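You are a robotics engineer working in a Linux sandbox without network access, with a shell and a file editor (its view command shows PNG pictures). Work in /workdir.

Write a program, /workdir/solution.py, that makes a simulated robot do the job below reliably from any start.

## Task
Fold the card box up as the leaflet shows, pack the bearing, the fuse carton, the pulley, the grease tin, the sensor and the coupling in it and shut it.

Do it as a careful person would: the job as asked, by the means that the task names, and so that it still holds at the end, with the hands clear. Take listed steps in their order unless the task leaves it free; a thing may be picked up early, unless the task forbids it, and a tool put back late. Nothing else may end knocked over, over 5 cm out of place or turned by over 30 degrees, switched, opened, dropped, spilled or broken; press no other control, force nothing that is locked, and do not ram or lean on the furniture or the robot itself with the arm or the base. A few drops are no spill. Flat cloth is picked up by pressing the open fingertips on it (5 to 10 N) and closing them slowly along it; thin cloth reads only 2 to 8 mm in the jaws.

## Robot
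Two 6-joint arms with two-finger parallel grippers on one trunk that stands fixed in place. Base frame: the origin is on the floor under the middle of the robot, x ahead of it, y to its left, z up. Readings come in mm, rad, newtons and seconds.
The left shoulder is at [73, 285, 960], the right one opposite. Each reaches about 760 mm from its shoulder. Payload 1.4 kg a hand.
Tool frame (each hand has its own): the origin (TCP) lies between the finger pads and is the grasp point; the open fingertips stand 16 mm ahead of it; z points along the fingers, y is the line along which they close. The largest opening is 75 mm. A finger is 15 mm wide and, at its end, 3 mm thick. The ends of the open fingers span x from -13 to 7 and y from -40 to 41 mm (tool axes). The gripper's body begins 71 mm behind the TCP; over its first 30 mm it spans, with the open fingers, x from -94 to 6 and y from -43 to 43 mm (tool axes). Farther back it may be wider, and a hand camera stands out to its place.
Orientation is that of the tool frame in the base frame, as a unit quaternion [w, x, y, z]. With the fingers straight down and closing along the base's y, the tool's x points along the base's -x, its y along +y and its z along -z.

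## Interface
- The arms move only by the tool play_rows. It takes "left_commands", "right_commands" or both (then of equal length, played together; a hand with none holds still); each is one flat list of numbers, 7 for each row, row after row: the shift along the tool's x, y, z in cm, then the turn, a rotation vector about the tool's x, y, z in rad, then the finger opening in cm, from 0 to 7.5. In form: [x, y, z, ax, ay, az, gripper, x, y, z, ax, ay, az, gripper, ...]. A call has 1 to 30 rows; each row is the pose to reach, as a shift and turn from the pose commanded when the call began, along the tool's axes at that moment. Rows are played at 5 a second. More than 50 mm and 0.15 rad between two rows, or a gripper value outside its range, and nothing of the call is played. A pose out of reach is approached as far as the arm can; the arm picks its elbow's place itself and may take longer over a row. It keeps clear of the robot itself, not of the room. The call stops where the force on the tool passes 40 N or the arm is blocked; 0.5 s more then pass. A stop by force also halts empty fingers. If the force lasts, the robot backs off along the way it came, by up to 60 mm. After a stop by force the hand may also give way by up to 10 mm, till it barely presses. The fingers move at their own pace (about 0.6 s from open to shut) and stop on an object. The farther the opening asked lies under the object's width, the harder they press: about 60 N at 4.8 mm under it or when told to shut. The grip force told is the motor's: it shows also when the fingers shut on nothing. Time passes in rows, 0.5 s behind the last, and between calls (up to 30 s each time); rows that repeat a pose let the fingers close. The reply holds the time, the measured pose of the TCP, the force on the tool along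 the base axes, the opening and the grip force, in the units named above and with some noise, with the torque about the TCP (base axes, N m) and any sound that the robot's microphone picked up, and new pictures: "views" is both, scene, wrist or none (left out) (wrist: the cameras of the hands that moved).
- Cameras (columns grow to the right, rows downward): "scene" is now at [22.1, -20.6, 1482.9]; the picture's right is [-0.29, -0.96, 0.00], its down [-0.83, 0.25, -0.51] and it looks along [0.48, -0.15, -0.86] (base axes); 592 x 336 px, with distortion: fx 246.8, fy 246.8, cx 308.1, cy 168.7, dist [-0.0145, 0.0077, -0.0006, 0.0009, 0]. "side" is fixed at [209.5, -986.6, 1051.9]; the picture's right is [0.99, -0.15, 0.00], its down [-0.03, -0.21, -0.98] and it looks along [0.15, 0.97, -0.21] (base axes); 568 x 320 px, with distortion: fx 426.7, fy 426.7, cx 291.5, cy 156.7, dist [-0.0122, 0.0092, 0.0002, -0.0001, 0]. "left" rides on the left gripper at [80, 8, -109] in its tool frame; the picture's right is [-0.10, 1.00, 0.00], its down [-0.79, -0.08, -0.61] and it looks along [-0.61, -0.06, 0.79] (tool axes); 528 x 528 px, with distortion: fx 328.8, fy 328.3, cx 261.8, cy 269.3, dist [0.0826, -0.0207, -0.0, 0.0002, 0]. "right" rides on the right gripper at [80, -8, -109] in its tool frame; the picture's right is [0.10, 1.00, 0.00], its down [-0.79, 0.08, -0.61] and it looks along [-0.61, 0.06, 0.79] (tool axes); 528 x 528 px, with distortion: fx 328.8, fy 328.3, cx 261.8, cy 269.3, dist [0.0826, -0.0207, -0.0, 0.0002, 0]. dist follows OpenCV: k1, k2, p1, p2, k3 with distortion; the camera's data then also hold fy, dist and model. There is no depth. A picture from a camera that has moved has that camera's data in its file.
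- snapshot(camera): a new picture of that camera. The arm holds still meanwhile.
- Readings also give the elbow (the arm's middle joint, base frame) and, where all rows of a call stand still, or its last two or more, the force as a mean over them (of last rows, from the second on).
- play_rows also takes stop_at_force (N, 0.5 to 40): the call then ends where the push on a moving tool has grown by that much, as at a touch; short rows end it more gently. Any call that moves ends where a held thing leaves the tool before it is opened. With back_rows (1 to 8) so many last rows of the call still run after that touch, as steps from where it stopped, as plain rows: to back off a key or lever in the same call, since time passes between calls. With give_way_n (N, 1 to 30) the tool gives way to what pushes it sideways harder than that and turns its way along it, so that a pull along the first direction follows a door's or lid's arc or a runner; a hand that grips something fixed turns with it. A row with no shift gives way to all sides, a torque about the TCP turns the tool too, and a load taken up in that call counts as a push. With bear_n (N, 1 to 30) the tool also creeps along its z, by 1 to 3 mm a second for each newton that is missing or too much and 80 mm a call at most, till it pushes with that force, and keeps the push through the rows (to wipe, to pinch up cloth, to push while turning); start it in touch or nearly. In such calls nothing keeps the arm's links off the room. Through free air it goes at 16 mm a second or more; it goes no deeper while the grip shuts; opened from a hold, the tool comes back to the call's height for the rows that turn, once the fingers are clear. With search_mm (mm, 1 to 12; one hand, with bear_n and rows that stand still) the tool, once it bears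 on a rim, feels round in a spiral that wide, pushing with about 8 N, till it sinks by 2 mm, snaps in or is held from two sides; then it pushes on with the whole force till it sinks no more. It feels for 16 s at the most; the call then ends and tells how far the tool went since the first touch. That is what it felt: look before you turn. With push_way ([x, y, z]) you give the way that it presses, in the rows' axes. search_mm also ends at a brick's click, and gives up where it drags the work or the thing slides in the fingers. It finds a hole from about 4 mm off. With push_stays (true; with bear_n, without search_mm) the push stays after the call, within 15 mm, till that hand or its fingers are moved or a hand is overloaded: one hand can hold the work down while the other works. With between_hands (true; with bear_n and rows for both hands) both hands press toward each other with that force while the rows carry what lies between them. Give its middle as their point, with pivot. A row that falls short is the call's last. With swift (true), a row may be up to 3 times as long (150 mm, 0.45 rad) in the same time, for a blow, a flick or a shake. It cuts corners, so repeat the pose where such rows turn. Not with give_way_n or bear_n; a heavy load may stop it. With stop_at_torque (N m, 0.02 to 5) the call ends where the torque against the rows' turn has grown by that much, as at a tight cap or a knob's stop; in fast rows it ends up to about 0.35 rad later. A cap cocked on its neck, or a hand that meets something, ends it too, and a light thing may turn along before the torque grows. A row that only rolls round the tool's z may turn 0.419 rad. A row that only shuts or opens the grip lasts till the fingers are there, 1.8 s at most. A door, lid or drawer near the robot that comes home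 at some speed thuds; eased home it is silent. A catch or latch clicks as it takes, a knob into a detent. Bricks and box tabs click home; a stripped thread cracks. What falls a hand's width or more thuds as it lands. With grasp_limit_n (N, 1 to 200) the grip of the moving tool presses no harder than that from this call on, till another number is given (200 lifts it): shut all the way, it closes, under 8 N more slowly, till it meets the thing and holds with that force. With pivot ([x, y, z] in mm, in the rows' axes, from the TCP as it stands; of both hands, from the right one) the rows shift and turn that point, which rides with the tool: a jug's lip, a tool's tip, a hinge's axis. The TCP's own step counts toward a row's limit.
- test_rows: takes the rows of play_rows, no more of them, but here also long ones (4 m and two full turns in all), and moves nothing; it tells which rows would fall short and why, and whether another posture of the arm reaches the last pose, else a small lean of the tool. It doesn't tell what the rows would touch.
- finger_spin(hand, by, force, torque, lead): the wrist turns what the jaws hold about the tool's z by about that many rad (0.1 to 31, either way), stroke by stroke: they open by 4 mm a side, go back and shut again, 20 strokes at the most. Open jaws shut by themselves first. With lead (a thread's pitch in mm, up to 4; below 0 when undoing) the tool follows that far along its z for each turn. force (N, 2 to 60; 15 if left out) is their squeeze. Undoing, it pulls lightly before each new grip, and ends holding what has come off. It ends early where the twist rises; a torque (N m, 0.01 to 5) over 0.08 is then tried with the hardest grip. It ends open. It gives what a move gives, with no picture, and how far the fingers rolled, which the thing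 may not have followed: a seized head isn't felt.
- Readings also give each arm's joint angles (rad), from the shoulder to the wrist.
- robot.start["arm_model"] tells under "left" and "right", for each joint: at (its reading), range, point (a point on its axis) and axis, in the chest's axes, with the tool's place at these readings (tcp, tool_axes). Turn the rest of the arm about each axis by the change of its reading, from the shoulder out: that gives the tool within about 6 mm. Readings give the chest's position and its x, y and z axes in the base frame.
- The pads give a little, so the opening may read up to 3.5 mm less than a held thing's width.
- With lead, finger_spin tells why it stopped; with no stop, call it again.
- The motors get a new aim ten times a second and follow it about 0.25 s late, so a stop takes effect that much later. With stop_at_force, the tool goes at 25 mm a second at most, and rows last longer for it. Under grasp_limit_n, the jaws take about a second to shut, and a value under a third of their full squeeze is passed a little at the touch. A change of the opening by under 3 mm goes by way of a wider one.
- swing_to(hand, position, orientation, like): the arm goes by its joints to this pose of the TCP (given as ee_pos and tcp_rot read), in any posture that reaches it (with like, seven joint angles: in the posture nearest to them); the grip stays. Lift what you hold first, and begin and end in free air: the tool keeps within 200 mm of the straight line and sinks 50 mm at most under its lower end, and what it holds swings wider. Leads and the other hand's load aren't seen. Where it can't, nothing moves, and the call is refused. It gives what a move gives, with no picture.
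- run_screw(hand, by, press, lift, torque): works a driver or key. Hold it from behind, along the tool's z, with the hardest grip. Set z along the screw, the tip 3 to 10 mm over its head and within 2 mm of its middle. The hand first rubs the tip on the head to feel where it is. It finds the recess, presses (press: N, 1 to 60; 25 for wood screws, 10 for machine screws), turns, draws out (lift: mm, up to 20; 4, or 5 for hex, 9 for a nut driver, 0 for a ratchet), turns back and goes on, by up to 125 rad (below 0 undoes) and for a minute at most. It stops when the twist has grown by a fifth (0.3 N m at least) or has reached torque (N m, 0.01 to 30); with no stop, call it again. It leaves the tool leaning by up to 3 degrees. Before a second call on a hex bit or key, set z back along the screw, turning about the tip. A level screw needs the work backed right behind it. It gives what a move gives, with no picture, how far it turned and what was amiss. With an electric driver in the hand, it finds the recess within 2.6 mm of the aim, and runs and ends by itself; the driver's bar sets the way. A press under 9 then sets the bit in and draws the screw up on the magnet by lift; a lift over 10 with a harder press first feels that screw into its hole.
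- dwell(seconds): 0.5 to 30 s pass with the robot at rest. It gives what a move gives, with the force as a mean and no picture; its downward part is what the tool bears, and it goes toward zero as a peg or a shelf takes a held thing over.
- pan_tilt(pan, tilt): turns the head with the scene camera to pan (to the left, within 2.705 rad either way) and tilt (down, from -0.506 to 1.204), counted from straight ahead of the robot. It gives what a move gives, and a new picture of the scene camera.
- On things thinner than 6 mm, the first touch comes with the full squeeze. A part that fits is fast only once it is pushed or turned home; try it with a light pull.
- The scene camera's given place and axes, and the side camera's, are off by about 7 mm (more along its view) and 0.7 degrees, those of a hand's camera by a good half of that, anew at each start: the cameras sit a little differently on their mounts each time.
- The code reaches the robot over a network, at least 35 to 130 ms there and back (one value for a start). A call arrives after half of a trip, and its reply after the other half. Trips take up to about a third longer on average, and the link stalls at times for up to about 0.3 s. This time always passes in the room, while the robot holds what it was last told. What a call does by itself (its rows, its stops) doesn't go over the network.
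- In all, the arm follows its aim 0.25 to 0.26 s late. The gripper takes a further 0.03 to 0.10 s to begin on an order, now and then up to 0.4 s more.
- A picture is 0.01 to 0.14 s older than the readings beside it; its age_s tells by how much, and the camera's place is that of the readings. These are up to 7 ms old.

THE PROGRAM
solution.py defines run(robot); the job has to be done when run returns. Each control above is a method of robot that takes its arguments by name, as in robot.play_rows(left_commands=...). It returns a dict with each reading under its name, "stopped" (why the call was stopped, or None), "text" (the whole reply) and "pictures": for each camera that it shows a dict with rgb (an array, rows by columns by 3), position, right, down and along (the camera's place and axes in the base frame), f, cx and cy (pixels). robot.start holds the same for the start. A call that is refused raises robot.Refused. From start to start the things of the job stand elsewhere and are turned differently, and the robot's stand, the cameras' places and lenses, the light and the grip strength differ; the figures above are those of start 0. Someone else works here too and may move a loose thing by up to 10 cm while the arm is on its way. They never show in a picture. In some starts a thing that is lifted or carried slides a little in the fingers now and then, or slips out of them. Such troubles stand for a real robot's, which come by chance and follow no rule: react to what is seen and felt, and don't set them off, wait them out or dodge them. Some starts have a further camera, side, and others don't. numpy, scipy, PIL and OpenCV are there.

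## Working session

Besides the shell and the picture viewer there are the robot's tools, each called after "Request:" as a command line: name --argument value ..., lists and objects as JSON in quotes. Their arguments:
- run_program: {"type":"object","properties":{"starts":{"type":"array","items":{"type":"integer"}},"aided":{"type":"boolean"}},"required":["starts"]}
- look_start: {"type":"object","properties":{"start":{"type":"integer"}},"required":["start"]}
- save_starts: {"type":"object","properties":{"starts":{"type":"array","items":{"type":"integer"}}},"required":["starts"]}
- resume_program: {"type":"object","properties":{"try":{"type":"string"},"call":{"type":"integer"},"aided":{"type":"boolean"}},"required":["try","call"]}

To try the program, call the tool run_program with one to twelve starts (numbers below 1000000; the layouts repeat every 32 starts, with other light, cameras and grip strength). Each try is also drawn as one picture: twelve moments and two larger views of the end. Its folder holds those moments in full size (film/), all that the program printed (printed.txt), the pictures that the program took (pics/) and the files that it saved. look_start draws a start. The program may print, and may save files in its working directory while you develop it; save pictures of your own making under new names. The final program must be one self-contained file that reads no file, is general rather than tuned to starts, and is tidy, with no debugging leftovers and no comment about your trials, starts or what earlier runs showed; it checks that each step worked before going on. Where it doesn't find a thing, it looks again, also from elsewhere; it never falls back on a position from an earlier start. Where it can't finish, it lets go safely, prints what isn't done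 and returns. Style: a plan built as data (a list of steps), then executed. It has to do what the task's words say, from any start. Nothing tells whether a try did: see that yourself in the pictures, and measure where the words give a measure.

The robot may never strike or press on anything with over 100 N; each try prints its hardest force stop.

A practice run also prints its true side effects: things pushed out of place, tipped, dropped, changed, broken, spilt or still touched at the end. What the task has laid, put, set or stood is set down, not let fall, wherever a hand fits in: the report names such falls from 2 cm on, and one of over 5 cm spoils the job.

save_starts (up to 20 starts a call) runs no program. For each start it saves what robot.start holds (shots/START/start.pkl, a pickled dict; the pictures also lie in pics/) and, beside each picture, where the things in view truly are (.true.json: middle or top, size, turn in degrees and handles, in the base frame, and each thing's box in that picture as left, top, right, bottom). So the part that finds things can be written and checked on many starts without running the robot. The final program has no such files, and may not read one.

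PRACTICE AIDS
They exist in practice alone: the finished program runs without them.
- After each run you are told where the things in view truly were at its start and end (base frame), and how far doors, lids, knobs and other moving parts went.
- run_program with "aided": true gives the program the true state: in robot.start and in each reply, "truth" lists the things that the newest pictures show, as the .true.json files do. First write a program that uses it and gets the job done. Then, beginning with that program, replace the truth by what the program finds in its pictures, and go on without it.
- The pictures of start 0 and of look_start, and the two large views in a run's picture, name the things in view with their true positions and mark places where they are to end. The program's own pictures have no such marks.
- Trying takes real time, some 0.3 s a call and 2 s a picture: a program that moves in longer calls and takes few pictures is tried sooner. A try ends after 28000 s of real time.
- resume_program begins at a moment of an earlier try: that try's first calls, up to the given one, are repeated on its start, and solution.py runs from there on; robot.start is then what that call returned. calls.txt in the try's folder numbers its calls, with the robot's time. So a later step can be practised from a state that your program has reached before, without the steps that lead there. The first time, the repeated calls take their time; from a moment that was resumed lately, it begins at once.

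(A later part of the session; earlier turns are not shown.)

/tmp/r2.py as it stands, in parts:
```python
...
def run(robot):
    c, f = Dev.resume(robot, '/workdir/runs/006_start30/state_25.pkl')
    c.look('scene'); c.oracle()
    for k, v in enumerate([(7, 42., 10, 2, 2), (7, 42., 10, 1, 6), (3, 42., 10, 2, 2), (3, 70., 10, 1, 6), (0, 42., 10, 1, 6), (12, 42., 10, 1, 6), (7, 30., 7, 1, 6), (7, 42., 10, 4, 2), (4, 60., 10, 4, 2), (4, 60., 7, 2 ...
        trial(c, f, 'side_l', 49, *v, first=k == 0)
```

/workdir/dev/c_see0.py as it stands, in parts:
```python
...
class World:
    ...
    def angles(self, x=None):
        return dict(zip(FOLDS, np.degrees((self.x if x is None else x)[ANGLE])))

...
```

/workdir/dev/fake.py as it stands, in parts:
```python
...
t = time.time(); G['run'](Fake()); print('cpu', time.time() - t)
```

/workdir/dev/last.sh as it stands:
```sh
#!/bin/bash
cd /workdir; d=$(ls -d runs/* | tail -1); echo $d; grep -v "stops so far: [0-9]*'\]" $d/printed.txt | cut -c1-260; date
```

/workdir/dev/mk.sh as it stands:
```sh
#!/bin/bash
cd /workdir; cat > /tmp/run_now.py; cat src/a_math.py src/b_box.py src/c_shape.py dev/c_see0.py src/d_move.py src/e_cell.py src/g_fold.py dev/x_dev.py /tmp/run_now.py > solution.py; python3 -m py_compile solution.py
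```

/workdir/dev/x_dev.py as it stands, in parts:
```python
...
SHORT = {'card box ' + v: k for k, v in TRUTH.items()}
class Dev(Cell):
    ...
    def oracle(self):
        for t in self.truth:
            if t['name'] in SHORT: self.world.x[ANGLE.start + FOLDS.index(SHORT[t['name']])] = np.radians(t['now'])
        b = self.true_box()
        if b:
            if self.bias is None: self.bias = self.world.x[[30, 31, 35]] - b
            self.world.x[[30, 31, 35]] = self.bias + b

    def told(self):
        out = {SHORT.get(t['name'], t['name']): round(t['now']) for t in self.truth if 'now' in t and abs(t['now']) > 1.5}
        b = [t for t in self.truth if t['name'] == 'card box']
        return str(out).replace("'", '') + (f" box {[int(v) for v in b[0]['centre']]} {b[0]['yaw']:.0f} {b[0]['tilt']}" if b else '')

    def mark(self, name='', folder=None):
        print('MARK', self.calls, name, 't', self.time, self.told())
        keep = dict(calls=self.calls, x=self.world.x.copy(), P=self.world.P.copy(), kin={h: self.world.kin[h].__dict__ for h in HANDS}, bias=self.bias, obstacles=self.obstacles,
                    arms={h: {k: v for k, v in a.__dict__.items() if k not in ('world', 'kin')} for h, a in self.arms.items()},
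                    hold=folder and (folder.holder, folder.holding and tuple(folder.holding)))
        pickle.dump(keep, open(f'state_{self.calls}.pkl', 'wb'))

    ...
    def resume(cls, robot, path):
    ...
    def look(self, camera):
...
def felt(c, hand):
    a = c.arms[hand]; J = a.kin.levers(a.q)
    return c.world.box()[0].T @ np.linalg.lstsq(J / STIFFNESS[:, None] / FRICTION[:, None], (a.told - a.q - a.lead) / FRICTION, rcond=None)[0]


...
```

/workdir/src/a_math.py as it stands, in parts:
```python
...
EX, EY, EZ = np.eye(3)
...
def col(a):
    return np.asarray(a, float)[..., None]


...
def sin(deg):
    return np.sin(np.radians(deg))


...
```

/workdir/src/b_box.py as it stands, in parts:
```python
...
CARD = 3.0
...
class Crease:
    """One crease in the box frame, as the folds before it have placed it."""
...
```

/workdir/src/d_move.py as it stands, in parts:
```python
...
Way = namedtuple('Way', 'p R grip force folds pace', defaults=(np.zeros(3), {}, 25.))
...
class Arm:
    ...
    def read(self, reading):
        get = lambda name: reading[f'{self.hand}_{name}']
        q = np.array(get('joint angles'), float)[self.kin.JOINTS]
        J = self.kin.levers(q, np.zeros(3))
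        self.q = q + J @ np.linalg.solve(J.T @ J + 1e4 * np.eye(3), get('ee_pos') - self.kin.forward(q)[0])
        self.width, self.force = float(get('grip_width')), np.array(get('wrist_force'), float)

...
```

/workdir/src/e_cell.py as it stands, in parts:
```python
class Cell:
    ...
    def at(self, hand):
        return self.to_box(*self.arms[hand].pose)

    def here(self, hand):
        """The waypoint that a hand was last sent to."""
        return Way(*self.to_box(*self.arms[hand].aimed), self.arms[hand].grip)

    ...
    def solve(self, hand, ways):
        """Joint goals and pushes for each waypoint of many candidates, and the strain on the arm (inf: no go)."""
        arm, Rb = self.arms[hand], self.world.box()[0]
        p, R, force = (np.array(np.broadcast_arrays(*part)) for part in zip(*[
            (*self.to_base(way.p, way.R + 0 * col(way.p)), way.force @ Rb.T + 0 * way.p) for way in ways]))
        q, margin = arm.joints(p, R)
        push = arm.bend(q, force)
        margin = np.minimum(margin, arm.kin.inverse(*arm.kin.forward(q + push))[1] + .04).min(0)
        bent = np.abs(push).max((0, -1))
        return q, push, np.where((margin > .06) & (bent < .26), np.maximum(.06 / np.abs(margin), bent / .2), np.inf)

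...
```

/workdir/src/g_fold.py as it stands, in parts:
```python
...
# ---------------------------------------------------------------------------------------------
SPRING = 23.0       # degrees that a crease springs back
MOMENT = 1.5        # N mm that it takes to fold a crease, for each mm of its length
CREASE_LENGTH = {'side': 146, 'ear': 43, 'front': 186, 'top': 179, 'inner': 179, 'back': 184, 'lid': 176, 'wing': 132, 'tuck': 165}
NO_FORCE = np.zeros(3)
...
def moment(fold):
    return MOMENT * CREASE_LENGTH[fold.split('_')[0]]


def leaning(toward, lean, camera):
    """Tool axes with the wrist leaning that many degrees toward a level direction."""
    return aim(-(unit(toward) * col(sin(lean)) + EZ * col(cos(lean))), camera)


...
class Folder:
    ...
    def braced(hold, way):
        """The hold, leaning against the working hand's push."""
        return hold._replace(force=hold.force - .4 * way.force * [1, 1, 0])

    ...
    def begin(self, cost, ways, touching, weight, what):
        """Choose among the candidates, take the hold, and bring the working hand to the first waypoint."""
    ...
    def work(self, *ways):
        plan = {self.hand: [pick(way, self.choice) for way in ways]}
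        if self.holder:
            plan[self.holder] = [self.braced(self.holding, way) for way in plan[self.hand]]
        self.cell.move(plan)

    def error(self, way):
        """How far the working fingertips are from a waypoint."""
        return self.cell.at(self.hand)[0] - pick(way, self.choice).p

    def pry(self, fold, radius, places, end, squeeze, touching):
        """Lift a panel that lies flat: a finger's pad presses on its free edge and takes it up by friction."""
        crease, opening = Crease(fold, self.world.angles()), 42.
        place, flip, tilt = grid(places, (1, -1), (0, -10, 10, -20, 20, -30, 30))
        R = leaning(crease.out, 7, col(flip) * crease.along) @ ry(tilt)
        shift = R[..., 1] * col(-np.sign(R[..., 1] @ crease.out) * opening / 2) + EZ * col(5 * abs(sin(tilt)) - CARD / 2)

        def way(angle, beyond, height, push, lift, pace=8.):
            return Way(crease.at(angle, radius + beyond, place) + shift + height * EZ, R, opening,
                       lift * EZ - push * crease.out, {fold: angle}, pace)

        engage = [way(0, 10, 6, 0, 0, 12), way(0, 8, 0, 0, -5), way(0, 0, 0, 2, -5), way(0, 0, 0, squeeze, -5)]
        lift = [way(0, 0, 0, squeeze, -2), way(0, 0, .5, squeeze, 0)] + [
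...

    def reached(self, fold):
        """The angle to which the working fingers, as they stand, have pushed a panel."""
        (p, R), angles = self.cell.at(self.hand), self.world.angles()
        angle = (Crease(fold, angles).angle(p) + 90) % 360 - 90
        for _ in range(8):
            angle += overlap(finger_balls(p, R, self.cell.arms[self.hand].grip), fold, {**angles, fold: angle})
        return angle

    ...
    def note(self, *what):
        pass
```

Request:
resume_program --try "006_start30" --call 25 --aided true

```text
start 30: the program crashed; ended at 105 s after 32 calls; force stops 0; side effects: spares is still touched; spares left side is still touched; picture: runs/021_start30/film.png
truly, at the start (base frame, mm): card box middle [422.0, 59.0, 741.0], turned -92.0 degrees; bearing middle [550.0, -186.0, 752.0], turned 177.0 degrees; card box inside top [424.0, 59.0, 743.0], turned -92.0 degrees; fuse carton middle [461.0, -174.0, 753.0], turned 168.0 degrees; pulley middle [539.0, -265.0, 754.0], turned 172.0 degrees; grease tin middle [450.0, -253.0, 753.0], turned -176.0 degrees; sensor middle [524.0, -344.0, 753.0], turned 175.0 degrees; coupling middle [439.0, -332.0, 755.0], turned 172.0 degrees; card box inner wall middle [265.0, 65.0, 741.0], turned to 0.0 degrees (shut 90.0, open 0.0); card box wall top middle [293.0, 64.0, 741.0], turned to -0.0 degrees (shut 90.0, open 0.0); card box front wall middle [321.0, 63.0, 741.0], turned to -0.0 degrees (shut 90.0, open 0.0); card box right front ear middle [316.0, -53.0, 741.0], turned to -0.0 degrees (shut 90.0, open 0.0); card box right side middle [418.0, -57.0, 741.0], turned to 0.0 degrees (shut 90.0, open 0.0); card box left front ear middle [323.0, 179.0, 741.0],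 turned to -0.0 degrees (shut 90.0, open 0.0); spares tray middle [495.0, -259.0, 746.0], turned 172.0 degrees; card box left side middle [426.0, 176.0, 741.0], turned to 0.0 degrees (shut 90.0, open 0.0)
truly, at the end (base frame, mm): card box middle [422.0, 59.0, 741.0], turned -92.0 degrees; card box inside top [423.0, 59.0, 743.0], turned -92.0 degrees; fuse carton middle [461.0, -174.0, 753.0], turned 168.0 degrees; pulley middle [539.0, -265.0, 754.0], turned 172.0 degrees; grease tin middle [450.0, -253.0, 753.0], turned -176.0 degrees; coupling middle [439.0, -332.0, 755.0], turned 172.0 degrees; card box left side middle [426.0, 175.0, 742.0], turned to 0.0 degrees (shut 90.0, open 0.0); card box left back ear middle [526.0, 172.0, 742.0], turned to 0.1 degrees (shut 90.0, open 0.0); card box front wall middle [320.0, 62.0, 741.0], turned to 0.0 degrees (shut 90.0, open 0.0); card box back wall middle [523.0, 56.0, 741.0], turned to 0.0 degrees (shut 90.0, open 0.0); card box left front ear middle [323.0, 178.0, 742.0], turned to 0.0 degrees (shut 90.0, open 0.0); card box right side middle [418.0, -57.0, 741.0], turned to 0.0 degrees (shut 90.0, open 0.0); card box wall top middle [293.0, 63.0, 742.0], turned to -0.0 degrees (shut 90.0, open 0.0); card box right back ear middle [518.0, -60.0, 742.0], turned to 0.0 degrees (shut 90.0, open 0.0); card box right front ear middle [315.0, -54.0, 742.0], turned to -0.0 degrees (shut 90.0, open 0.0); card box inner wall middle [265.0, 64.0, 742.0], turned to -0.0 degrees (shut 90.0, open 0.0)
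truly, parts that move: card box inner wall turns from 90 (shut) to 0 (open) degrees: 0 at the start, 0 to 0 on the way, -0 at the end; card box wall top turns from 90 (shut) to 0 (open) degrees: -0 at the start, -0 to -0 on the way, -0 at the end; card box front wall turns from 90 (shut) to 0 (open) degrees: -0 at the start, -0 to -0 on the way, 0 at the end; card box right front ear turns from 90 (shut) to 0 (open) degrees: -0 at the start, -0 to -0 on the way, -0 at the end; card box right side turns from 90 (shut) to 0 (open) degrees: 0 at the start, 0 to 0 on the way, 0 at the end; card box left front ear turns from 90 (shut) to 0 (open) degrees: -0 at the start, -0 to -0 on the way, 0 at the end; card box left side turns from 90 (shut) to 0 (open) degrees: 0 at the start, 0 to 11 on the way, 0 at the end; card box back wall turns from 90 (shut) to 0 (open) degrees: -0 at the start, -0 to 0.1 on the way, 0 at the end
> x: left cost 0.00 p [-120    0    3] z [ 12   0 -99] x [   0 -100    0] hold [0 0 3] [-16  14 -98] [-66 -75   0] 0.8s
lean 7 G 42.0 N 10 step 2 x2 ff 1.0 tilt 0.0: OK  0.7/0.1(-5.0) 1.3/0.1(-0.4) 3.0/2.1(0.3) 4.4/3.2(0.7) 6.8/5.6(1.3) 9.7/8.4(1.7) {side_l: 10} box [422, 59, 741] -92 0
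lean 7 G 42.0 N 10 step 1 x6 ff 1.0 tilt 0.0: OK  0.8/0.0(-5.7) 3.8/2.6(-0.7) 6.1/5.0(0.7) 10.4/9.3(1.3) {side_l: 11} box [422, 59, 741] -92 0
lean 3 G 42.0 N 10 step 2 x2 ff 1.0 tilt 0.0: OK  0.4/0.0(-5.7) 1.2/0.5(-1.1) 1.5/0.6(0.8) 4.5/3.7(1.2) 6.2/5.4(2.1) 9.6/8.7(1.8) {side_l: 10} box [422, 59, 741] -92 0
   !! 57 ['left hand out of reach, approached as far as the arm can: row 1 (row 1: the arm would meet the other arm; short by 4.0 mm and 0.0 rad)']
Traceback (most recent call last):
  File "solution.py", line 1135, in run
    trial(c, f, 'side_l', 49, *v, first=k == 0)
    ~~~~~^^^^^^^^^^^^^^^^^^^^^^^^^^^^^^^^^^^^^^
  File "solution.py", line 1125, in trial
    f.work(*ws[i:i + per_call]); ok = rec(ws[i:i + per_call][-1])
    ~~~~~~^^^^^^^^^^^^^^^^^^^^^
  File "solution.py", line 919, in work
    self.cell.move(plan)
    ~~~~~~~~~~~~~~^^^^^^
  File "solution.py", line 679, in move
    self.play(tracks, **options)
    ~~~~~~~~~^^^^^^^^^^^^^^^^^^^
  File "solution.py", line 657, in play
    raise Trouble(reply['stopped'] or 'a pose was out of reach')
<run_path>.Trouble: a pose was out of reach
```

```bash
cd /workdir && python3 - <<'E'
s=open('/tmp/r2.py').read()
a=s.index('enumerate(['); b=s.index(']):',a)
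s=s[:a]+'enumerate([(7, 42., 10, 4, 6, 1.5), (7, 42., 10, 2, 12, 2.5), (0, 42., 10, 2, 4, 2), (12, 42., 10, 2, 4, 2), (18, 36., 10, 2, 4, 2), (7, 42., 7, 2, 4, 2), (7, 42., 5, 2, 4, 2), (4, 42., 10, 4, 6, 2), (5, 42., 10, 2, 4, 2, 20), (5, 42., 10, 1.5, 5, 2, 0, 42)'+s[b:]
s=s.replace("first=k == 0)","first=k == 0)\n    c.mark('pried', f)")
open('/tmp/r2.py','w').write(s)
E
dev/mk.sh < /tmp/r2.py; timeout 200 python3 -u dev/fake.py 30 | cut -c1-60 | tail -3
```

```text
lean 5 G 42.0 N 10 step 1.5 x5 ff 2 tilt 0: OK  0.1/0.0(-5.0
MARK 95 pried t 102.3 {}
cpu 1.992656946182251
```

Request:
resume_program --try "006_start30" --call 25 --aided true

```text
start 30: the program crashed; ended at 72 s after 5 calls; force stops 1, the hardest at 40 N; side effects: none; picture: runs/022_start30/film.png
truly, at the start (base frame, mm): card box middle [422.0, 59.0, 741.0], turned -92.0 degrees; bearing middle [550.0, -186.0, 752.0], turned 177.0 degrees; card box inside top [424.0, 59.0, 743.0], turned -92.0 degrees; fuse carton middle [461.0, -174.0, 753.0], turned 168.0 degrees; pulley middle [539.0, -265.0, 754.0], turned 172.0 degrees; grease tin middle [450.0, -253.0, 753.0], turned -176.0 degrees; sensor middle [524.0, -344.0, 753.0], turned 175.0 degrees; coupling middle [439.0, -332.0, 755.0], turned 172.0 degrees; card box inner wall middle [265.0, 65.0, 741.0], turned to 0.0 degrees (shut 90.0, open 0.0); card box wall top middle [293.0, 64.0, 741.0], turned to -0.0 degrees (shut 90.0, open 0.0); card box front wall middle [321.0, 63.0, 741.0], turned to -0.0 degrees (shut 90.0, open 0.0); card box right front ear middle [316.0, -53.0, 741.0], turned to -0.0 degrees (shut 90.0, open 0.0); card box right side middle [418.0, -57.0, 741.0], turned to 0.0 degrees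 (shut 90.0, open 0.0); card box left front ear middle [323.0, 179.0, 741.0], turned to -0.0 degrees (shut 90.0, open 0.0); spares tray middle [495.0, -259.0, 746.0], turned 172.0 degrees; card box left side middle [426.0, 176.0, 741.0], turned to 0.0 degrees (shut 90.0, open 0.0)
truly, at the end (base frame, mm): card box middle [422.0, 61.0, 741.0], turned -92.0 degrees; bearing middle [550.0, -186.0, 752.0], turned 177.0 degrees; card box inside top [424.0, 61.0, 743.0], turned -92.0 degrees; fuse carton middle [461.0, -174.0, 753.0], turned 168.0 degrees; grease tin middle [450.0, -253.0, 753.0], turned -176.0 degrees; coupling middle [439.0, -332.0, 755.0], turned 172.0 degrees; card box left side middle [426.0, 177.0, 742.0], turned to 0.0 degrees (shut 90.0, open 0.0); card box left back ear middle [527.0, 173.0, 742.0], turned to 0.0 degrees (shut 90.0, open 0.0); card box front wall middle [321.0, 64.0, 741.0], turned to 0.0 degrees (shut 90.0, open 0.0); card box back wall middle [523.0, 57.0, 741.0], turned to 0.0 degrees (shut 90.0, open 0.0); card box left front ear middle [324.0, 180.0, 742.0], turned to -0.0 degrees (shut 90.0, open 0.0); card box right side middle [418.0, -55.0, 742.0], turned to 0.0 degrees (shut 90.0, open 0.0); card box wall top middle [293.0, 65.0, 742.0], turned to -0.0 degrees (shut 90.0, open 0.0); card box right back ear middle [519.0, -59.0, 742.0], turned to 0.0 degrees (shut 90.0, open 0.0); card box right front ear middle [316.0, -52.0, 742.0], turned to -0.0 degrees (shut 90.0, open 0.0); card box inner wall middle [266.0, 66.0, 742.0], turned to -0.0 degrees (shut 90.0, open 0.0)
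truly, parts that move: card box inner wall turns from 90 (shut) to 0 (open) degrees: 0 at the start, 0 to 0 on the way, -0 at the end; card box wall top turns from 90 (shut) to 0 (open) degrees: -0 at the start, -0 to -0 on the way, -0 at the end; card box front wall turns from 90 (shut) to 0 (open) degrees: -0 at the start, -0 to -0 on the way, 0 at the end; card box right front ear turns from 90 (shut) to 0 (open) degrees: -0 at the start, -0 to -0 on the way, -0 at the end; card box right side turns from 90 (shut) to 0 (open) degrees: 0 at the start, 0 to 0 on the way, 0 at the end; card box left front ear turns from 90 (shut) to 0 (open) degrees: -0 at the start, -0 to -0 on the way, -0 at the end; card box left side turns from 90 (shut) to 0 (open) degrees: 0 at the start, 0 to 0 on the way, 0 at the end; card box back wall turns from 90 (shut) to 0 (open) degrees: -0 at the start, -0 to -0 on the way, 0 at the end
> x: left cost 0.00 p [-120    0    3] z [ 12   0 -99] x [   0 -100    0] hold [0 0 3] [-16  14 -98] [-66 -75   0] 0.9s
   !! 30 ['stopped in row 4 (left hand): the force on the tool passed its limit at 40 N (the readings are from after the stop); the commanded pose is now the measured one']
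Traceback (most recent call last):
  File "solution.py", line 1135, in run
    trial(c, f, 'side_l', 49, *v, first=k == 0)
    ~~~~~^^^^^^^^^^^^^^^^^^^^^^^^^^^^^^^^^^^^^^
  File "solution.py", line 1117, in trial
    f.work(way(0, 10, 6, 0, 0, 12), way(0, 8, 0, 0, -5)); z0 = c.at(f.hand)[0][2]
    ~~~~~~^^^^^^^^^^^^^^^^^^^^^^^^^^^^^^^^^^^^^^^^^^^^^^
  File "solution.py", line 919, in work
    self.cell.move(plan)
    ~~~~~~~~~~~~~~^^^^^^
  File "solution.py", line 679, in move
    self.play(tracks, **options)
    ~~~~~~~~~^^^^^^^^^^^^^^^^^^^
  File "solution.py", line 657, in play
    raise Trouble(reply['stopped'] or 'a pose was out of reach')
<run_path>.Trouble: stopped in row 4 (left hand): the force on the tool passed its limit at 40 N (the readings are from after the stop); the commanded pose is now the measured one
```

```bash
cd /workdir && sed -i 's/f.work(way(0, 10, 6, 0, 0, 12), way(0, 8, 0, 0, -5))/f.work(way(0, 8, 5, 0, 0, 12), way(0, 8, 0, 0, 0, 2), way(0, 8, 0, 0, -1.5), way(0, 8, 0, 0, -4))/' /tmp/r2.py; dev/mk.sh < /tmp/r2.py; grep -c "0, 0, -1.5" solution.py
```

```text
1
```

Request:
resume_program --try "006_start30" --call 25 --aided true

```text
start 30: the program ran to its end; ended at 161 s after 64 calls; force stops 0; side effects: spares is still touched; picture: runs/023_start30/film.png
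truly, at the start (base frame, mm): card box middle [422.0, 59.0, 741.0], turned -92.0 degrees; bearing middle [550.0, -186.0, 752.0], turned 177.0 degrees; card box inside top [424.0, 59.0, 743.0], turned -92.0 degrees; fuse carton middle [461.0, -174.0, 753.0], turned 168.0 degrees; pulley middle [539.0, -265.0, 754.0], turned 172.0 degrees; grease tin middle [450.0, -253.0, 753.0], turned -176.0 degrees; sensor middle [524.0, -344.0, 753.0], turned 175.0 degrees; coupling middle [439.0, -332.0, 755.0], turned 172.0 degrees; card box inner wall middle [265.0, 65.0, 741.0], turned to 0.0 degrees (shut 90.0, open 0.0); card box wall top middle [293.0, 64.0, 741.0], turned to -0.0 degrees (shut 90.0, open 0.0); card box front wall middle [321.0, 63.0, 741.0], turned to -0.0 degrees (shut 90.0, open 0.0); card box right front ear middle [316.0, -53.0, 741.0], turned to -0.0 degrees (shut 90.0, open 0.0); card box right side middle [418.0, -57.0, 741.0], turned to 0.0 degrees (shut 90.0, open 0.0); card box left front ear middle [323.0, 179.0, 741.0], turned to -0.0 degrees (shut 90.0, open 0.0); spares tray middle [495.0, -259.0, 746.0], turned 172.0 degrees; card box left side middle [426.0, 176.0, 741.0], turned to 0.0 degrees (shut 90.0, open 0.0)
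truly, at the end (base frame, mm): card box middle [422.0, 59.0, 741.0], turned -92.0 degrees; card box inside top [423.0, 58.0, 743.0], turned -92.0 degrees; fuse carton middle [461.0, -174.0, 753.0], turned 168.0 degrees; pulley middle [539.0, -265.0, 754.0], turned 172.0 degrees; grease tin middle [450.0, -253.0, 753.0], turned -176.0 degrees; coupling middle [439.0, -332.0, 755.0], turned 172.0 degrees; card box left side middle [425.0, 175.0, 743.0], turned to 3.8 degrees (shut 90.0, open 0.0); card box front wall middle [320.0, 62.0, 741.0], turned to 0.0 degrees (shut 90.0, open 0.0); card box back wall middle [523.0, 55.0, 741.0], turned to 0.1 degrees (shut 90.0, open 0.0); card box right side middle [418.0, -58.0, 742.0], turned to 0.0 degrees (shut 90.0, open 0.0); card box left front ear middle [323.0, 178.0, 743.0], turned to 0.0 degrees (shut 90.0, open 0.0); card box wall top middle [292.0, 63.0, 742.0], turned to -0.0 degrees (shut 90.0, open 0.0); card box left back ear middle [526.0, 171.0, 743.0], turned to 0.1 degrees (shut 90.0, open 0.0); card box right front ear middle [315.0, -54.0, 742.0], turned to -0.0 degrees (shut 90.0, open 0.0); card box right back ear middle [518.0, -61.0, 742.0], turned to 0.1 degrees (shut 90.0, open 0.0); card box inner wall middle [265.0, 64.0, 742.0], turned to -0.0 degrees (shut 90.0, open 0.0)
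truly, parts that move: card box inner wall turns from 90 (shut) to 0 (open) degrees: 0 at the start, 0 to 0 on the way, -0 at the end; card box wall top turns from 90 (shut) to 0 (open) degrees: -0 at the start, -0 to -0 on the way, -0 at the end; card box front wall turns from 90 (shut) to 0 (open) degrees: -0 at the start, -0 to -0 on the way, 0 at the end; card box right front ear turns from 90 (shut) to 0 (open) degrees: -0 at the start, -0 to -0 on the way, -0 at the end; card box right side turns from 90 (shut) to 0 (open) degrees: 0 at the start, 0 to 0 on the way, 0 at the end; card box left front ear turns from 90 (shut) to 0 (open) degrees: -0 at the start, -0 to -0 on the way, 0 at the end; card box left side turns from 90 (shut) to 0 (open) degrees: 0 at the start, 0 to 13.1 on the way, 3.8 at the end; card box back wall turns from 90 (shut) to 0 (open) degrees: -0 at the start, -0 to 0.1 on the way, 0.1 at the end
> x: left cost 0.00 p [-120    0    3] z [ 12   0 -99] x [   0 -100    0] hold [0 0 3] [-16  14 -98] [-66 -75   0] 0.9s
lean 7 G 42.0 N 10 step 4 x6 ff 1.5 tilt 0.0: OK  0.9/0.0(-6.3) 10.8/9.8(1.4) {side_l: 12} box [422, 59, 741] -92 0
lean 7 G 42.0 N 10 step 2 x12 ff 2.5 tilt 0.0: SLIP 0.4/0.0(-5.4) 24.6/0.0(3.1) {} box [422, 59, 741] -92 0
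lean 0 G 42.0 N 10 step 2 x4 ff 2 tilt 0.0: SLIP 0.3/0.0(-6.1) 10.3/0.0(1.1) {} box [422, 59, 741] -92 0
lean 12 G 42.0 N 10 step 2 x4 ff 2 tilt 0.0: SLIP 0.8/-0.0(-5.6) 3.3/2.1(1.0) 8.7/7.6(1.4) 26.2/0.0(2.2) {} box [422, 59, 741] -92 0
lean 18 G 36.0 N 10 step 2 x4 ff 2 tilt 0.0: SLIP 0.4/0.0(-4.7) 2.3/1.2(2.2) 19.0/0.2(4.6) {} box [422, 59, 741] -92 0
lean 7 G 42.0 N 7 step 2 x4 ff 2 tilt 0.0: SLIP 0.4/0.1(-3.8) 3.9/3.2(1.4) 7.9/6.9(1.7) 23.2/0.0(0.3) {} box [422, 59, 741] -92 0
lean 7 G 42.0 N 5 step 2 x4 ff 2 tilt 0.0: SLIP 0.2/-0.0(-4.4) 3.3/2.6(1.1) 13.8/0.6(2.4) {} box [422, 59, 741] -92 0
lean 4 G 42.0 N 10 step 4 x6 ff 2 tilt 0.0: OK  0.8/0.0(-6.0) 11.8/10.4(1.3) {side_l: 12} box [422, 59, 741] -92 0
lean 5 G 42.0 N 10 step 2 x4 ff 2 tilt 20: OK  0.9/-0.0(-7.1) 3.7/1.3(-0.2) 7.6/5.4(0.5) 9.8/7.6(0.9) {side_l: 9} box [422, 59, 741] -92 0
lean 5 G 42.0 N 10 step 1.5 x5 ff 2 tilt 0: SLIP 0.6/0.0(-5.0) 4.2/3.2(0.5) 8.6/7.5(1.4) 12.3/11.1(2.2) 32.5/3.2(3.2) {side_l: 4} box [422, 59, 741] -92 0
MARK 89 pried t 161.0 {side_l: 4} box [422, 59, 741] -92 0
```

```bash
cd /workdir && sed -i 's/(bent < .26)/(bent < .32)/' src/e_cell.py && sed -i 's/hold.force - .4 \* way.force/hold.force - .55 * way.force/' src/g_fold.py && sed -i 's/> .26, .bend/> .32, '"'"'bend/' dev/x_dev.py && cat > /tmp/r2.py <<'E'
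def trial(c, f, fold, radius, lean, opening, N, step, per_call, ff=1.0, press=4, end=32, place=0., flip=1, first=False):
    crease = Crease(fold, c.world.angles())
    R = leaning(crease.out, lean, -EY * flip)[None]
    shift = R[..., 1] * col(-np.sign(R[..., 1] @ crease.out) * opening / 2) - EZ * CARD / 2
    def way(angle, beyond, height, push, lift, pace=8.):
        return Way(crease.at(angle, radius + beyond, place) + shift + height * EZ, R, opening, lift * EZ - push * crease.out, {fold: angle}, pace)
    if first:
        f.begin(np.zeros(1), [way(0, 12, 30, 0, 0), way(0, 8, 0, 0, -5), way(0, 0, 0, 14.5, -5), way(20, 0, 0, 14.5, 1.), way(35, 0, 0, 13, 0)], [fold, 'base'], 20, 'x')
    else: f.work(way(0, 12, 25, 0, 0, 20))
    now = lambda: ([t['now'] for t in c.truth if SHORT.get(t['name']) == fold] + [0])[0]
    f.work(way(0, 8, 5, 0, 0, 12), way(0, 8, 0, 0, 0, 2), way(0, 8, 0, 0, -1.5), way(0, 8, 0, 0, -4)); z0 = c.at(f.hand)[0][2]
    f.work(way(0, 0, 0, 2, -4, 4), way(0, 0, 0, N, -4), way(0, 0, 0, N, -press))
    log = []
    def rec(w): log.append(f"{c.at(f.hand)[0][2] - z0:.1f}/{radius * sin(now()):.1f}({felt(c, f.hand)[2]:.1f})"); return f.error(w) @ crease.out > -15
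    ok = rec(way(0, 0, 0, N, 0))
    ws = [way(0, 0, 0, N, -2), way(0, 0, .5, N, 0)] + [way(a, 0, 0, N * min(1, 1.6 - a / 40), ff) for a in np.arange(step, end + .1, step)]
    for i in range(0, len(ws), per_call):
        if not ok: break
        f.work(*ws[i:i + per_call]); ok = rec(ws[i:i + per_call][-1])
    peak = now()
    if ok: f.work(way(end, 0, 0, 5, 1), way(end, 0, 0, 1, 0), way(end, 20, 0, 0, 0))
    else: f.work(c.here(f.hand)._replace(p=c.at(f.hand)[0] + 15 * EZ))
    rest = now()
    f.work(way(0, 10, 35, 0, 0, 20), way(0, -12, 30, 0, 0, 20), way(0, -12, 8, 0, -1, 6), way(0, -12, 3, 0, -2, 2), way(0, -12, 3, 0, -6)); flat = now()
    f.work(way(0, -12, 3, 0, 0), way(0, -12, 25, 0, 0, 12))
    print(f'lean {lean} G {opening} N {N} step {step} x{per_call} ff {ff} press {press}:', 'OK ' if ok else 'SLIP', ' '.join(log), '| peak', peak, 'rest', rest, 'pressed', flat, 'after', now(), c.told())
    c.oracle()

def run(robot):
    c, f = Dev.resume(robot, '/workdir/runs/006_start30/state_25.pkl')
    c.look('scene'); c.oracle()
    for k, v in enumerate([(5, 42., 10, 2, 3, 1.5, 17), (5, 42., 14, 2, 3, 1), (5, 42., 14, 3, 12, 1), (5, 42., 10, 2, 3, 1.5), (5, 42., 12, 3, 12, 1.2, 15), (10, 30., 14, 3, 12, 1)]):
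        trial(c, f, 'side_l', 49, *v, first=k == 0)
E
dev/mk.sh < /tmp/r2.py; timeout 200 python3 -u dev/fake.py 30 | cut -c1-140 | head -3
```

```text
> x: left cost 0.00 p [-120    0    2] z [   9    0 -100] x [   0 -100    0] hold [54  0  4] [-16  14 -98] [  5 -99 -15] 1.9s
lean 5 G 42.0 N 10 step 2 x3 ff 1.5 press 17: OK  0.4/0.0(-17.0) 1.8/0.0(1.5) 6.9/0.0(1.5) 11.9/0.0(1.5) 16.8/0.0(1.5) 21.5/0.0(1.5) 26.0/0.
lean 5 G 42.0 N 14 step 2 x3 ff 1 press 4: OK  0.1/0.0(-4.0) 1.8/0.0(1.0) 6.9/0.0(1.0) 11.9/0.0(1.0) 16.8/0.0(1.0) 21.5/0.0(1.0) 26.0/0.0(1.
```

```bash
cd /workdir && ls runs | tail -3 && grep -c "press=4" solution.py
```

```text
021_start30
022_start30
023_start30
1
```

Request:
resume_program --try "006_start30" --call 25 --aided true

```text
start 30: the program ran to its end; ended at 159 s after 55 calls; force stops 0; side effects: spares is still touched; spares left side is still touched; picture: runs/024_start30/film.png
truly, at the start (base frame, mm): card box middle [422.0, 59.0, 741.0], turned -92.0 degrees; bearing middle [550.0, -186.0, 752.0], turned 177.0 degrees; card box inside top [424.0, 59.0, 743.0], turned -92.0 degrees; fuse carton middle [461.0, -174.0, 753.0], turned 168.0 degrees; pulley middle [539.0, -265.0, 754.0], turned 172.0 degrees; grease tin middle [450.0, -253.0, 753.0], turned -176.0 degrees; sensor middle [524.0, -344.0, 753.0], turned 175.0 degrees; coupling middle [439.0, -332.0, 755.0], turned 172.0 degrees; card box inner wall middle [265.0, 65.0, 741.0], turned to 0.0 degrees (shut 90.0, open 0.0); card box wall top middle [293.0, 64.0, 741.0], turned to -0.0 degrees (shut 90.0, open 0.0); card box front wall middle [321.0, 63.0, 741.0], turned to -0.0 degrees (shut 90.0, open 0.0); card box right front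 ear middle [316.0, -53.0, 741.0], turned to -0.0 degrees (shut 90.0, open 0.0); card box right side middle [418.0, -57.0, 741.0], turned to 0.0 degrees (shut 90.0, open 0.0); card box left front ear middle [323.0, 179.0, 741.0], turned to -0.0 degrees (shut 90.0, open 0.0); spares tray middle [495.0, -259.0, 746.0], turned 172.0 degrees; card box left side middle [426.0, 176.0, 741.0], turned to 0.0 degrees (shut 90.0, open 0.0)
truly, at the end (base frame, mm): card box middle [421.0, 57.0, 741.0], turned -92.0 degrees; bearing middle [550.0, -186.0, 752.0], turned 177.0 degrees; card box inside top [423.0, 57.0, 743.0], turned -92.0 degrees; fuse carton middle [461.0, -174.0, 753.0], turned 168.0 degrees; grease tin middle [450.0, -253.0, 753.0], turned -176.0 degrees; coupling middle [439.0, -332.0, 755.0], turned 172.0 degrees; card box left side middle [425.0, 170.0, 754.0], turned to 31.3 degrees (shut 90.0, open 0.0); card box right side middle [417.0, -59.0, 742.0], turned to 0.6 degrees (shut 90.0, open 0.0); card box left back ear middle [525.0, 167.0, 754.0], turned to 0.1 degrees (shut 90.0, open 0.0); card box left front ear middle [322.0, 173.0, 754.0], turned to 0.0 degrees (shut 90.0, open 0.0); card box front wall middle [320.0, 61.0, 742.0], turned to 0.0 degrees (shut 90.0, open 0.0); card box back wall middle [522.0, 54.0, 741.0], turned to 0.1 degrees (shut 90.0, open 0.0); card box right front ear middle [315.0, -55.0, 742.0], turned to 0.0 degrees (shut 90.0, open 0.0); card box right back ear middle [518.0, -62.0, 742.0], turned to 0.1 degrees (shut 90.0, open 0.0); card box wall top middle [292.0, 62.0, 742.0], turned to -0.0 degrees (shut 90.0, open 0.0); card box inner wall middle [264.0, 63.0, 742.0], turned to -0.0 degrees (shut 90.0, open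 0.0)
truly, parts that move: card box inner wall turns from 90 (shut) to 0 (open) degrees: 0 at the start, 0 to 0 on the way, -0 at the end; card box wall top turns from 90 (shut) to 0 (open) degrees: -0 at the start, -0 to -0 on the way, -0 at the end; card box front wall turns from 90 (shut) to 0 (open) degrees: -0 at the start, -0 to -0 on the way, 0 at the end; card box right front ear turns from 90 (shut) to 0 (open) degrees: -0 at the start, -0 to -0 on the way, 0 at the end; card box right side turns from 90 (shut) to 0 (open) degrees: 0 at the start, 0 to 0.6 on the way, 0.6 at the end; card box left front ear turns from 90 (shut) to 0 (open) degrees: -0 at the start, -0 to -0 on the way, 0 at the end; card box left side turns from 90 (shut) to 0 (open) degrees: 0 at the start, 0 to 75.9 on the way, 31.3 at the end; card box back wall turns from 90 (shut) to 0 (open) degrees: -0 at the start, -0 to 0.1 on the way, 0.1 at the end
> x: left cost 0.00 p [-120    0    2] z [   9    0 -100] x [   0 -100    0] hold [54  0  4] [-16  14 -98] [  5 -99 -15] 1.6s
lean 5 G 42.0 N 10 step 2 x3 ff 1.5 press 17: SLIP -0.7/-0.0(-16.3) 2.1/1.0(0.9) 4.6/3.8(1.6) 8.4/7.6(1.6) 12.6/11.3(1.5) 29.4/1.8(3.2) | peak 2.1 rest 2.1 pressed -0.0 after 2.1 {side_l: 2} box [422, 59, 741] -92 0
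lean 5 G 42.0 N 14 step 2 x3 ff 1 press 4: OK  0.9/1.8(-4.4) 2.3/2.6(0.3) 6.3/6.9(1.0) 11.2/11.5(1.6) 14.1/14.5(1.9) 21.5/21.9(0.9) 29.8/30.0(-0.0) | peak 37.8 rest 14.6 pressed -0.0 after 8.4 {side_l: 8} box [422, 59, 741] -92 0
lean 5 G 42.0 N 14 step 3 x12 ff 1 press 4: SLIP 0.8/7.1(-4.3) 35.2/42.3(-3.3) | peak 59.7 rest 34.3 pressed 6.5 after 25.5 {side_l: 26} box [422, 59, 741] -92 0
lean 5 G 42.0 N 10 step 2 x3 ff 1.5 press 4: SLIP 0.6/13.8(-3.6) 8.6/21.6(-0.8) 16.1/30.3(-1.7) | peak 38.2 rest 39.3 pressed -0.0 after 14.3 {side_l: 14} box [421, 59, 741] -92 0
lean 5 G 42.0 N 12 step 3 x12 ff 1.2 press 15: SLIP 0.1/10.9(-14.0) 30.2/47.5(-0.1) | peak 75.9 rest 68.2 pressed 35.5 after 37.6 {side_l: 38} box [421, 58, 741] -92 0
lean 10 G 30.0 N 14 step 3 x12 ff 1 press 4: SLIP 1.1/10.2(-4.3) 25.2/46.8(1.6) | peak 72.8 rest 66.9 pressed 26.2 after 31.3 {side_l: 31} box [421, 57, 741] -92 0
```

```bash
cd /workdir && python3 - <<'E'
s=open('src/g_fold.py').read()
a=s.index('        def way(angle, beyond, height, push, lift, pace=8.):'); b=s.index('    def reached(')
s=s[:a]+'''        def way(angle, beyond, height, force, pace=8.):
            return Way(crease.at(angle, radius + beyond, place) + shift + height * EZ, R, opening, force, {fold: angle}, pace)

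        def raising(angle):
            bent = min(1, (angle - start + 3) / 21) * moment(fold) / radius
            return way(angle, 0, 0, bent * crease.way(angle + 90) - squeeze * crease.way(angle))

        down = [way(0, 8, 5, NO_FORCE, 12), way(0, 8, 0, NO_FORCE, 2), way(0, 8, 0, -1.5 * EZ), way(0, 8, 0, -4 * EZ)]
        engage = [way(0, 0, 0, -4 * EZ - push * crease.out, 4) for push in (2, squeeze, squeeze)]
        lift = [way(0, 0, 0, -2 * EZ - squeeze * crease.out)] + [raising(angle) for angle in end * np.linspace(0, 1, 14) ** 1.3]
        leave = [way(end, 0, 0, -crease.out), way(end * .7, 22, 0, NO_FORCE, 12)._replace(folds={fold: end - SPRING})]
        self.begin(abs(tilt) / 30 + abs(place - places[0]) / 100, [way(0, 12, 30, NO_FORCE), *down, *engage, *lift, *leave],
                   touching, 20, f'lift the {fold}')
        for ways in down, engage, lift[:8], lift[8:]:
            self.work(*ways)
            self.note('pry', ways[-1])
            if self.error(ways[-1]) @ crease.out < -20:
                self.work(self.cell.here(self.hand)._replace(p=self.cell.at(self.hand)[0] + 25 * EZ))
                return False
        self.work(*leave)
        return True

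'''+s[b:]
s=s.replace("crease, opening = Crease(fold, self.world.angles()), 42.","crease, start, opening = Crease(fold, self.world.angles()), self.world.angles()[fold], 42.")
s=s.replace("bent = min(1, (angle - start + 3) / 21)","bent = np.clip((angle - start + 3) / 21, 0, 1)")
s=s.replace("leaning(crease.out, 7,","leaning(crease.out, 5.5,").replace("MOMENT = 1.5 ","MOMENT = 1.85").replace("SPRING = 23.0","SPRING = 24.0")
open('src/g_fold.py','w').write(s)
E
sed -i 's/40, 10, /42, 14.5, /' /tmp/r.py; dev/mk.sh < /tmp/r.py && timeout 250 python3 -u dev/fake.py 30 | grep -v "^ [0-9]" | cut -c1-170
```

```text
> lift the side_l: left cost 0.00 p [-128    0    2] z [  10    0 -100] x [   0 -100    0] hold [54  0  4] [-16  14 -98] [  5 -99 -15] 5.1s
True {}
> fold the side_l: left cost 0.19 p [-134    0    5] z [ 57   0 -82] x [   0 -100    0] hold [18  0  4] [-16  14 -98] [ 73 -65 -21] 1.5s
{}
> fold the side_l: left cost 0.74 p [-125    0   28] z [ 71   0 -71] x [71  0 71] hold [18  0  4] [-16  14 -98] [ 73 -65 -21] 2.8s
MARK 47 side_l t 47.0 {}
> lift the side_r: right cost 0.00 p [128   0   2] z [ -10    0 -100] x [   0 -100    0] hold [-36   0   5] [ 21  35 -91] [ 27 -92 -29] 7.4s
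True {}
> fold the side_r: right cost 0.19 p [134   0   5] z [-57   0 -82] x [   0 -100    0] hold [-18   0   4] [ 11  18 -98] [-51 -83 -21] 2.1s
{}
> fold the side_r: right cost 0.44 p [123   0  30] z [-71   0 -71] x [   0 -100    0] hold [-18   0   4] [ 11  18 -98] [-51 -83 -21] 2.2s
MARK 70 side_r t 97.9 {}
> fold the ear_br: right cost 1.15 p [109 113  26] z [-47  -5 -88] x [-50 -81  31] hold [-36  22   4] [ 11  18 -98] [-51 -83 -21] 2.7s
{}
> fold the ear_fr: right cost 0.37 p [ 148 -103   22] z [  3  24 -97] x [79 60 17] hold [-36  22   4] [ 11  18 -98] [-51 -83 -21] 2.7s
{}
> fold the ear_fl: left cost 0.43 p [-131 -107   24] z [ 29  37 -88] x [-78  63   0] hold [18  0  3] [   0    0 -100] [ 75 -66   0] 5.2s
{}
> fold the ear_bl: left cost 1.16 p [-122  109   24] z [ 19  15 -97] x [-76 -61 -24] hold [  0 -44   4] [-16  14 -98] [ 99   7 -15] 3.1s
{}
MARK 101 ears t 171.2 {}
cpu 37.84121799468994
```

Request:
resume_program --try "006_start30" --call 25 --aided true

```text
start 30: the program ran to its end; ended at 101 s after 15 calls; force stops 0; side effects: spares is still touched; picture: runs/025_start30/film.png
truly, at the start (base frame, mm): card box middle [422.0, 59.0, 741.0], turned -92.0 degrees; bearing middle [550.0, -186.0, 752.0], turned 177.0 degrees; card box inside top [424.0, 59.0, 743.0], turned -92.0 degrees; fuse carton middle [461.0, -174.0, 753.0], turned 168.0 degrees; pulley middle [539.0, -265.0, 754.0], turned 172.0 degrees; grease tin middle [450.0, -253.0, 753.0], turned -176.0 degrees; sensor middle [524.0, -344.0, 753.0], turned 175.0 degrees; coupling middle [439.0, -332.0, 755.0], turned 172.0 degrees; card box inner wall middle [265.0, 65.0, 741.0], turned to 0.0 degrees (shut 90.0, open 0.0); card box wall top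 middle [293.0, 64.0, 741.0], turned to -0.0 degrees (shut 90.0, open 0.0); card box front wall middle [321.0, 63.0, 741.0], turned to -0.0 degrees (shut 90.0, open 0.0); card box right front ear middle [316.0, -53.0, 741.0], turned to -0.0 degrees (shut 90.0, open 0.0); card box right side middle [418.0, -57.0, 741.0], turned to 0.0 degrees (shut 90.0, open 0.0); card box left front ear middle [323.0, 179.0, 741.0], turned to -0.0 degrees (shut 90.0, open 0.0); spares tray middle [495.0, -259.0, 746.0], turned 172.0 degrees; card box left side middle [426.0, 176.0, 741.0], turned to 0.0 degrees (shut 90.0, open 0.0)
truly, at the end (base frame, mm): card box middle [419.0, 50.0, 741.0], turned -92.0 degrees; bearing middle [550.0, -186.0, 752.0], turned 177.0 degrees; card box inside top [421.0, 50.0, 743.0], turned -92.0 degrees; fuse carton middle [461.0, -174.0, 753.0], turned 168.0 degrees; grease tin middle [450.0, -253.0, 753.0], turned -176.0 degrees; coupling middle [439.0, -332.0, 755.0], turned 172.0 degrees; card box left side middle [423.0, 166.0, 745.0], turned to 7.3 degrees (shut 90.0, open 0.0); card box right side middle [416.0, -66.0, 742.0], turned to 0.5 degrees (shut 90.0, open 0.0); card box left back ear middle [524.0, 163.0, 745.0], turned to 0.0 degrees (shut 90.0, open 0.0); card box front wall middle [318.0, 53.0, 742.0], turned to 0.2 degrees (shut 90.0, open 0.0); card box back wall middle [521.0, 47.0, 741.0], turned to 0.1 degrees (shut 90.0, open 0.0); card box left front ear middle [320.0, 169.0, 745.0], turned to -0.0 degrees (shut 90.0, open 0.0); card box right back ear middle [517.0, -69.0, 742.0], turned to 0.1 degrees (shut 90.0, open 0.0); card box right front ear middle [313.0, -63.0, 742.0], turned to 0.2 degrees (shut 90.0, open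 0.0); card box wall top middle [290.0, 54.0, 742.0], turned to -0.1 degrees (shut 90.0, open 0.0); card box inner wall middle [263.0, 55.0, 742.0], turned to -0.0 degrees (shut 90.0, open 0.0)
truly, parts that move: card box inner wall turns from 90 (shut) to 0 (open) degrees: 0 at the start, 0 to 0 on the way, -0 at the end; card box wall top turns from 90 (shut) to 0 (open) degrees: -0 at the start, -0.1 to -0 on the way, -0.1 at the end; card box front wall turns from 90 (shut) to 0 (open) degrees: -0 at the start, -0 to 0.2 on the way, 0.2 at the end; card box right front ear turns from 90 (shut) to 0 (open) degrees: -0 at the start, -0 to 0.2 on the way, 0.2 at the end; card box right side turns from 90 (shut) to 0 (open) degrees: 0 at the start, 0 to 0.5 on the way, 0.5 at the end; card box left front ear turns from 90 (shut) to 0 (open) degrees: -0 at the start, -0 to -0 on the way, -0 at the end; card box left side turns from 90 (shut) to 0 (open) degrees: 0 at the start, 0 to 25.4 on the way, 7.3 at the end; card box right back ear turns from 90 (shut) to 0 (open) degrees: 0 at the start, 0 to 0.1 on the way, 0.1 at the end
> lift the side_l: left cost 0.00 p [-128    0    2] z [  10    0 -100] x [   0 -100    0] hold [54  0  4] [-16  14 -98] [  5 -99 -15] 4.9s
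 30 pry left at [-126.4   -0.1    2.1] err [ 1.2 -0.1  0.1] felt [-0.1 -0.1 -3.3] w 42.0 {} box [422, 59, 741] -92 0
 31 pry left at [-113.6   -0.8    3.1] err [ 6.  -0.8  1.1] felt [13.5 -0.1 -4.4] w 43.2 {} box [422, 59, 741] -92 0
 32 pry left at [-112.3   -0.8   12.7] err [ 5.5 -0.8 -2.3] felt [14.1 -0.1  0.7] w 43.4 {side_l: 11} box [422, 59, 741] -92 0
 33 pry left at [-109.7   -1.6   18.2] err [ -2.7  -1.6 -16.6] felt [13.9 -0.5  0.9] w 43.4 {side_l: 18} box [421, 58, 741] -92 0
True {side_l: 3} box [421, 58, 741] -92 0
> lift the side_l: left cost 0.00 p [-128    0    2] z [  10    0 -100] x [   0 -100    0] hold [54  0  4] [-16  14 -98] [  5 -99 -15] 4.3s
 36 pry left at [-126.6    0.1    2.2] err [1.  0.1 0.2] felt [-0.1 -0.  -4.1] w 42.0 {side_l: 3} box [421, 58, 741] -92 0
 37 pry left at [-113.6   -0.7    2.9] err [ 6.  -0.7  0.9] felt [13.4 -0.  -4.4] w 43.2 {side_l: 3} box [421, 58, 741] -92 0
 38 pry left at [-111.4   -0.6   12.9] err [ 6.5 -0.6 -2.1] felt [13.7 -0.1  0.5] w 43.2 {side_l: 14} box [421, 57, 741] -92 0
 39 pry left at [-101.9   -2.2   22. ] err [  5.1  -2.2 -12.8] felt [12.7 -0.3 -0.4] w 43.2 {side_l: 25} box [419, 50, 741] -92 0
True {side_l: 7} box [419, 50, 741] -92 0
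```

```bash
cd /workdir && dev/last.sh | cut -c1-190 | sed 's/ box \[/ [/' | head -70
```

```text
runs/025_start30
> lift the side_l: left cost 0.00 p [-128    0    2] z [  10    0 -100] x [   0 -100    0] hold [54  0  4] [-16  14 -98] [  5 -99 -15] 4.9s
 30 pry left at [-126.4   -0.1    2.1] err [ 1.2 -0.1  0.1] felt [-0.1 -0.1 -3.3] w 42.0 {} [422, 59, 741] -92 0
 31 pry left at [-113.6   -0.8    3.1] err [ 6.  -0.8  1.1] felt [13.5 -0.1 -4.4] w 43.2 {} [422, 59, 741] -92 0
 32 pry left at [-112.3   -0.8   12.7] err [ 5.5 -0.8 -2.3] felt [14.1 -0.1  0.7] w 43.4 {side_l: 11} [422, 59, 741] -92 0
 33 pry left at [-109.7   -1.6   18.2] err [ -2.7  -1.6 -16.6] felt [13.9 -0.5  0.9] w 43.4 {side_l: 18} [421, 58, 741] -92 0
True {side_l: 3} [421, 58, 741] -92 0
> lift the side_l: left cost 0.00 p [-128    0    2] z [  10    0 -100] x [   0 -100    0] hold [54  0  4] [-16  14 -98] [  5 -99 -15] 4.3s
 36 pry left at [-126.6    0.1    2.2] err [1.  0.1 0.2] felt [-0.1 -0.  -4.1] w 42.0 {side_l: 3} [421, 58, 741] -92 0
 37 pry left at [-113.6   -0.7    2.9] err [ 6.  -0.7  0.9] felt [13.4 -0.  -4.4] w 43.2 {side_l: 3} [421, 58, 741] -92 0
 38 pry left at [-111.4   -0.6   12.9] err [ 6.5 -0.6 -2.1] felt [13.7 -0.1  0.5] w 43.2 {side_l: 14} [421, 57, 741] -92 0
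 39 pry left at [-101.9   -2.2   22. ] err [  5.1  -2.2 -12.8] felt [12.7 -0.3 -0.4] w 43.2 {side_l: 25} [419, 50, 741] -92 0
True {side_l: 7} [419, 50, 741] -92 0
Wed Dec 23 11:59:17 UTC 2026
```

```bash
cd /workdir && python3 - <<'E'
s=open('src/g_fold.py').read()
a=s.index('            bent = np.clip('); b=s.index('        down = [')
s=s[:a]+'''            return way(angle, 0, 0, min(.3 + angle / 6, 1.3) * EZ - squeeze * min(1, 1.65 - angle / end) * crease.out)

'''+s[b:]
s=s.replace("crease, start, opening = Crease(fold, self.world.angles()), self.world.angles()[fold], 42.","crease, opening = Crease(fold, self.world.angles()), 42.")
s=s.replace("hold.force - .55 *","hold.force - .65 *").replace("@ crease.out < -20:","@ crease.out < -25:")
open('src/g_fold.py','w').write(s)
E
sed -i 's/42, 14.5, /38, 14, /' /tmp/r.py; dev/mk.sh < /tmp/r.py && timeout 250 python3 -u dev/fake.py 30 | grep -v "^ [0-9]" | cut -c1-170 | grep -c ">"
```

```text
10
```

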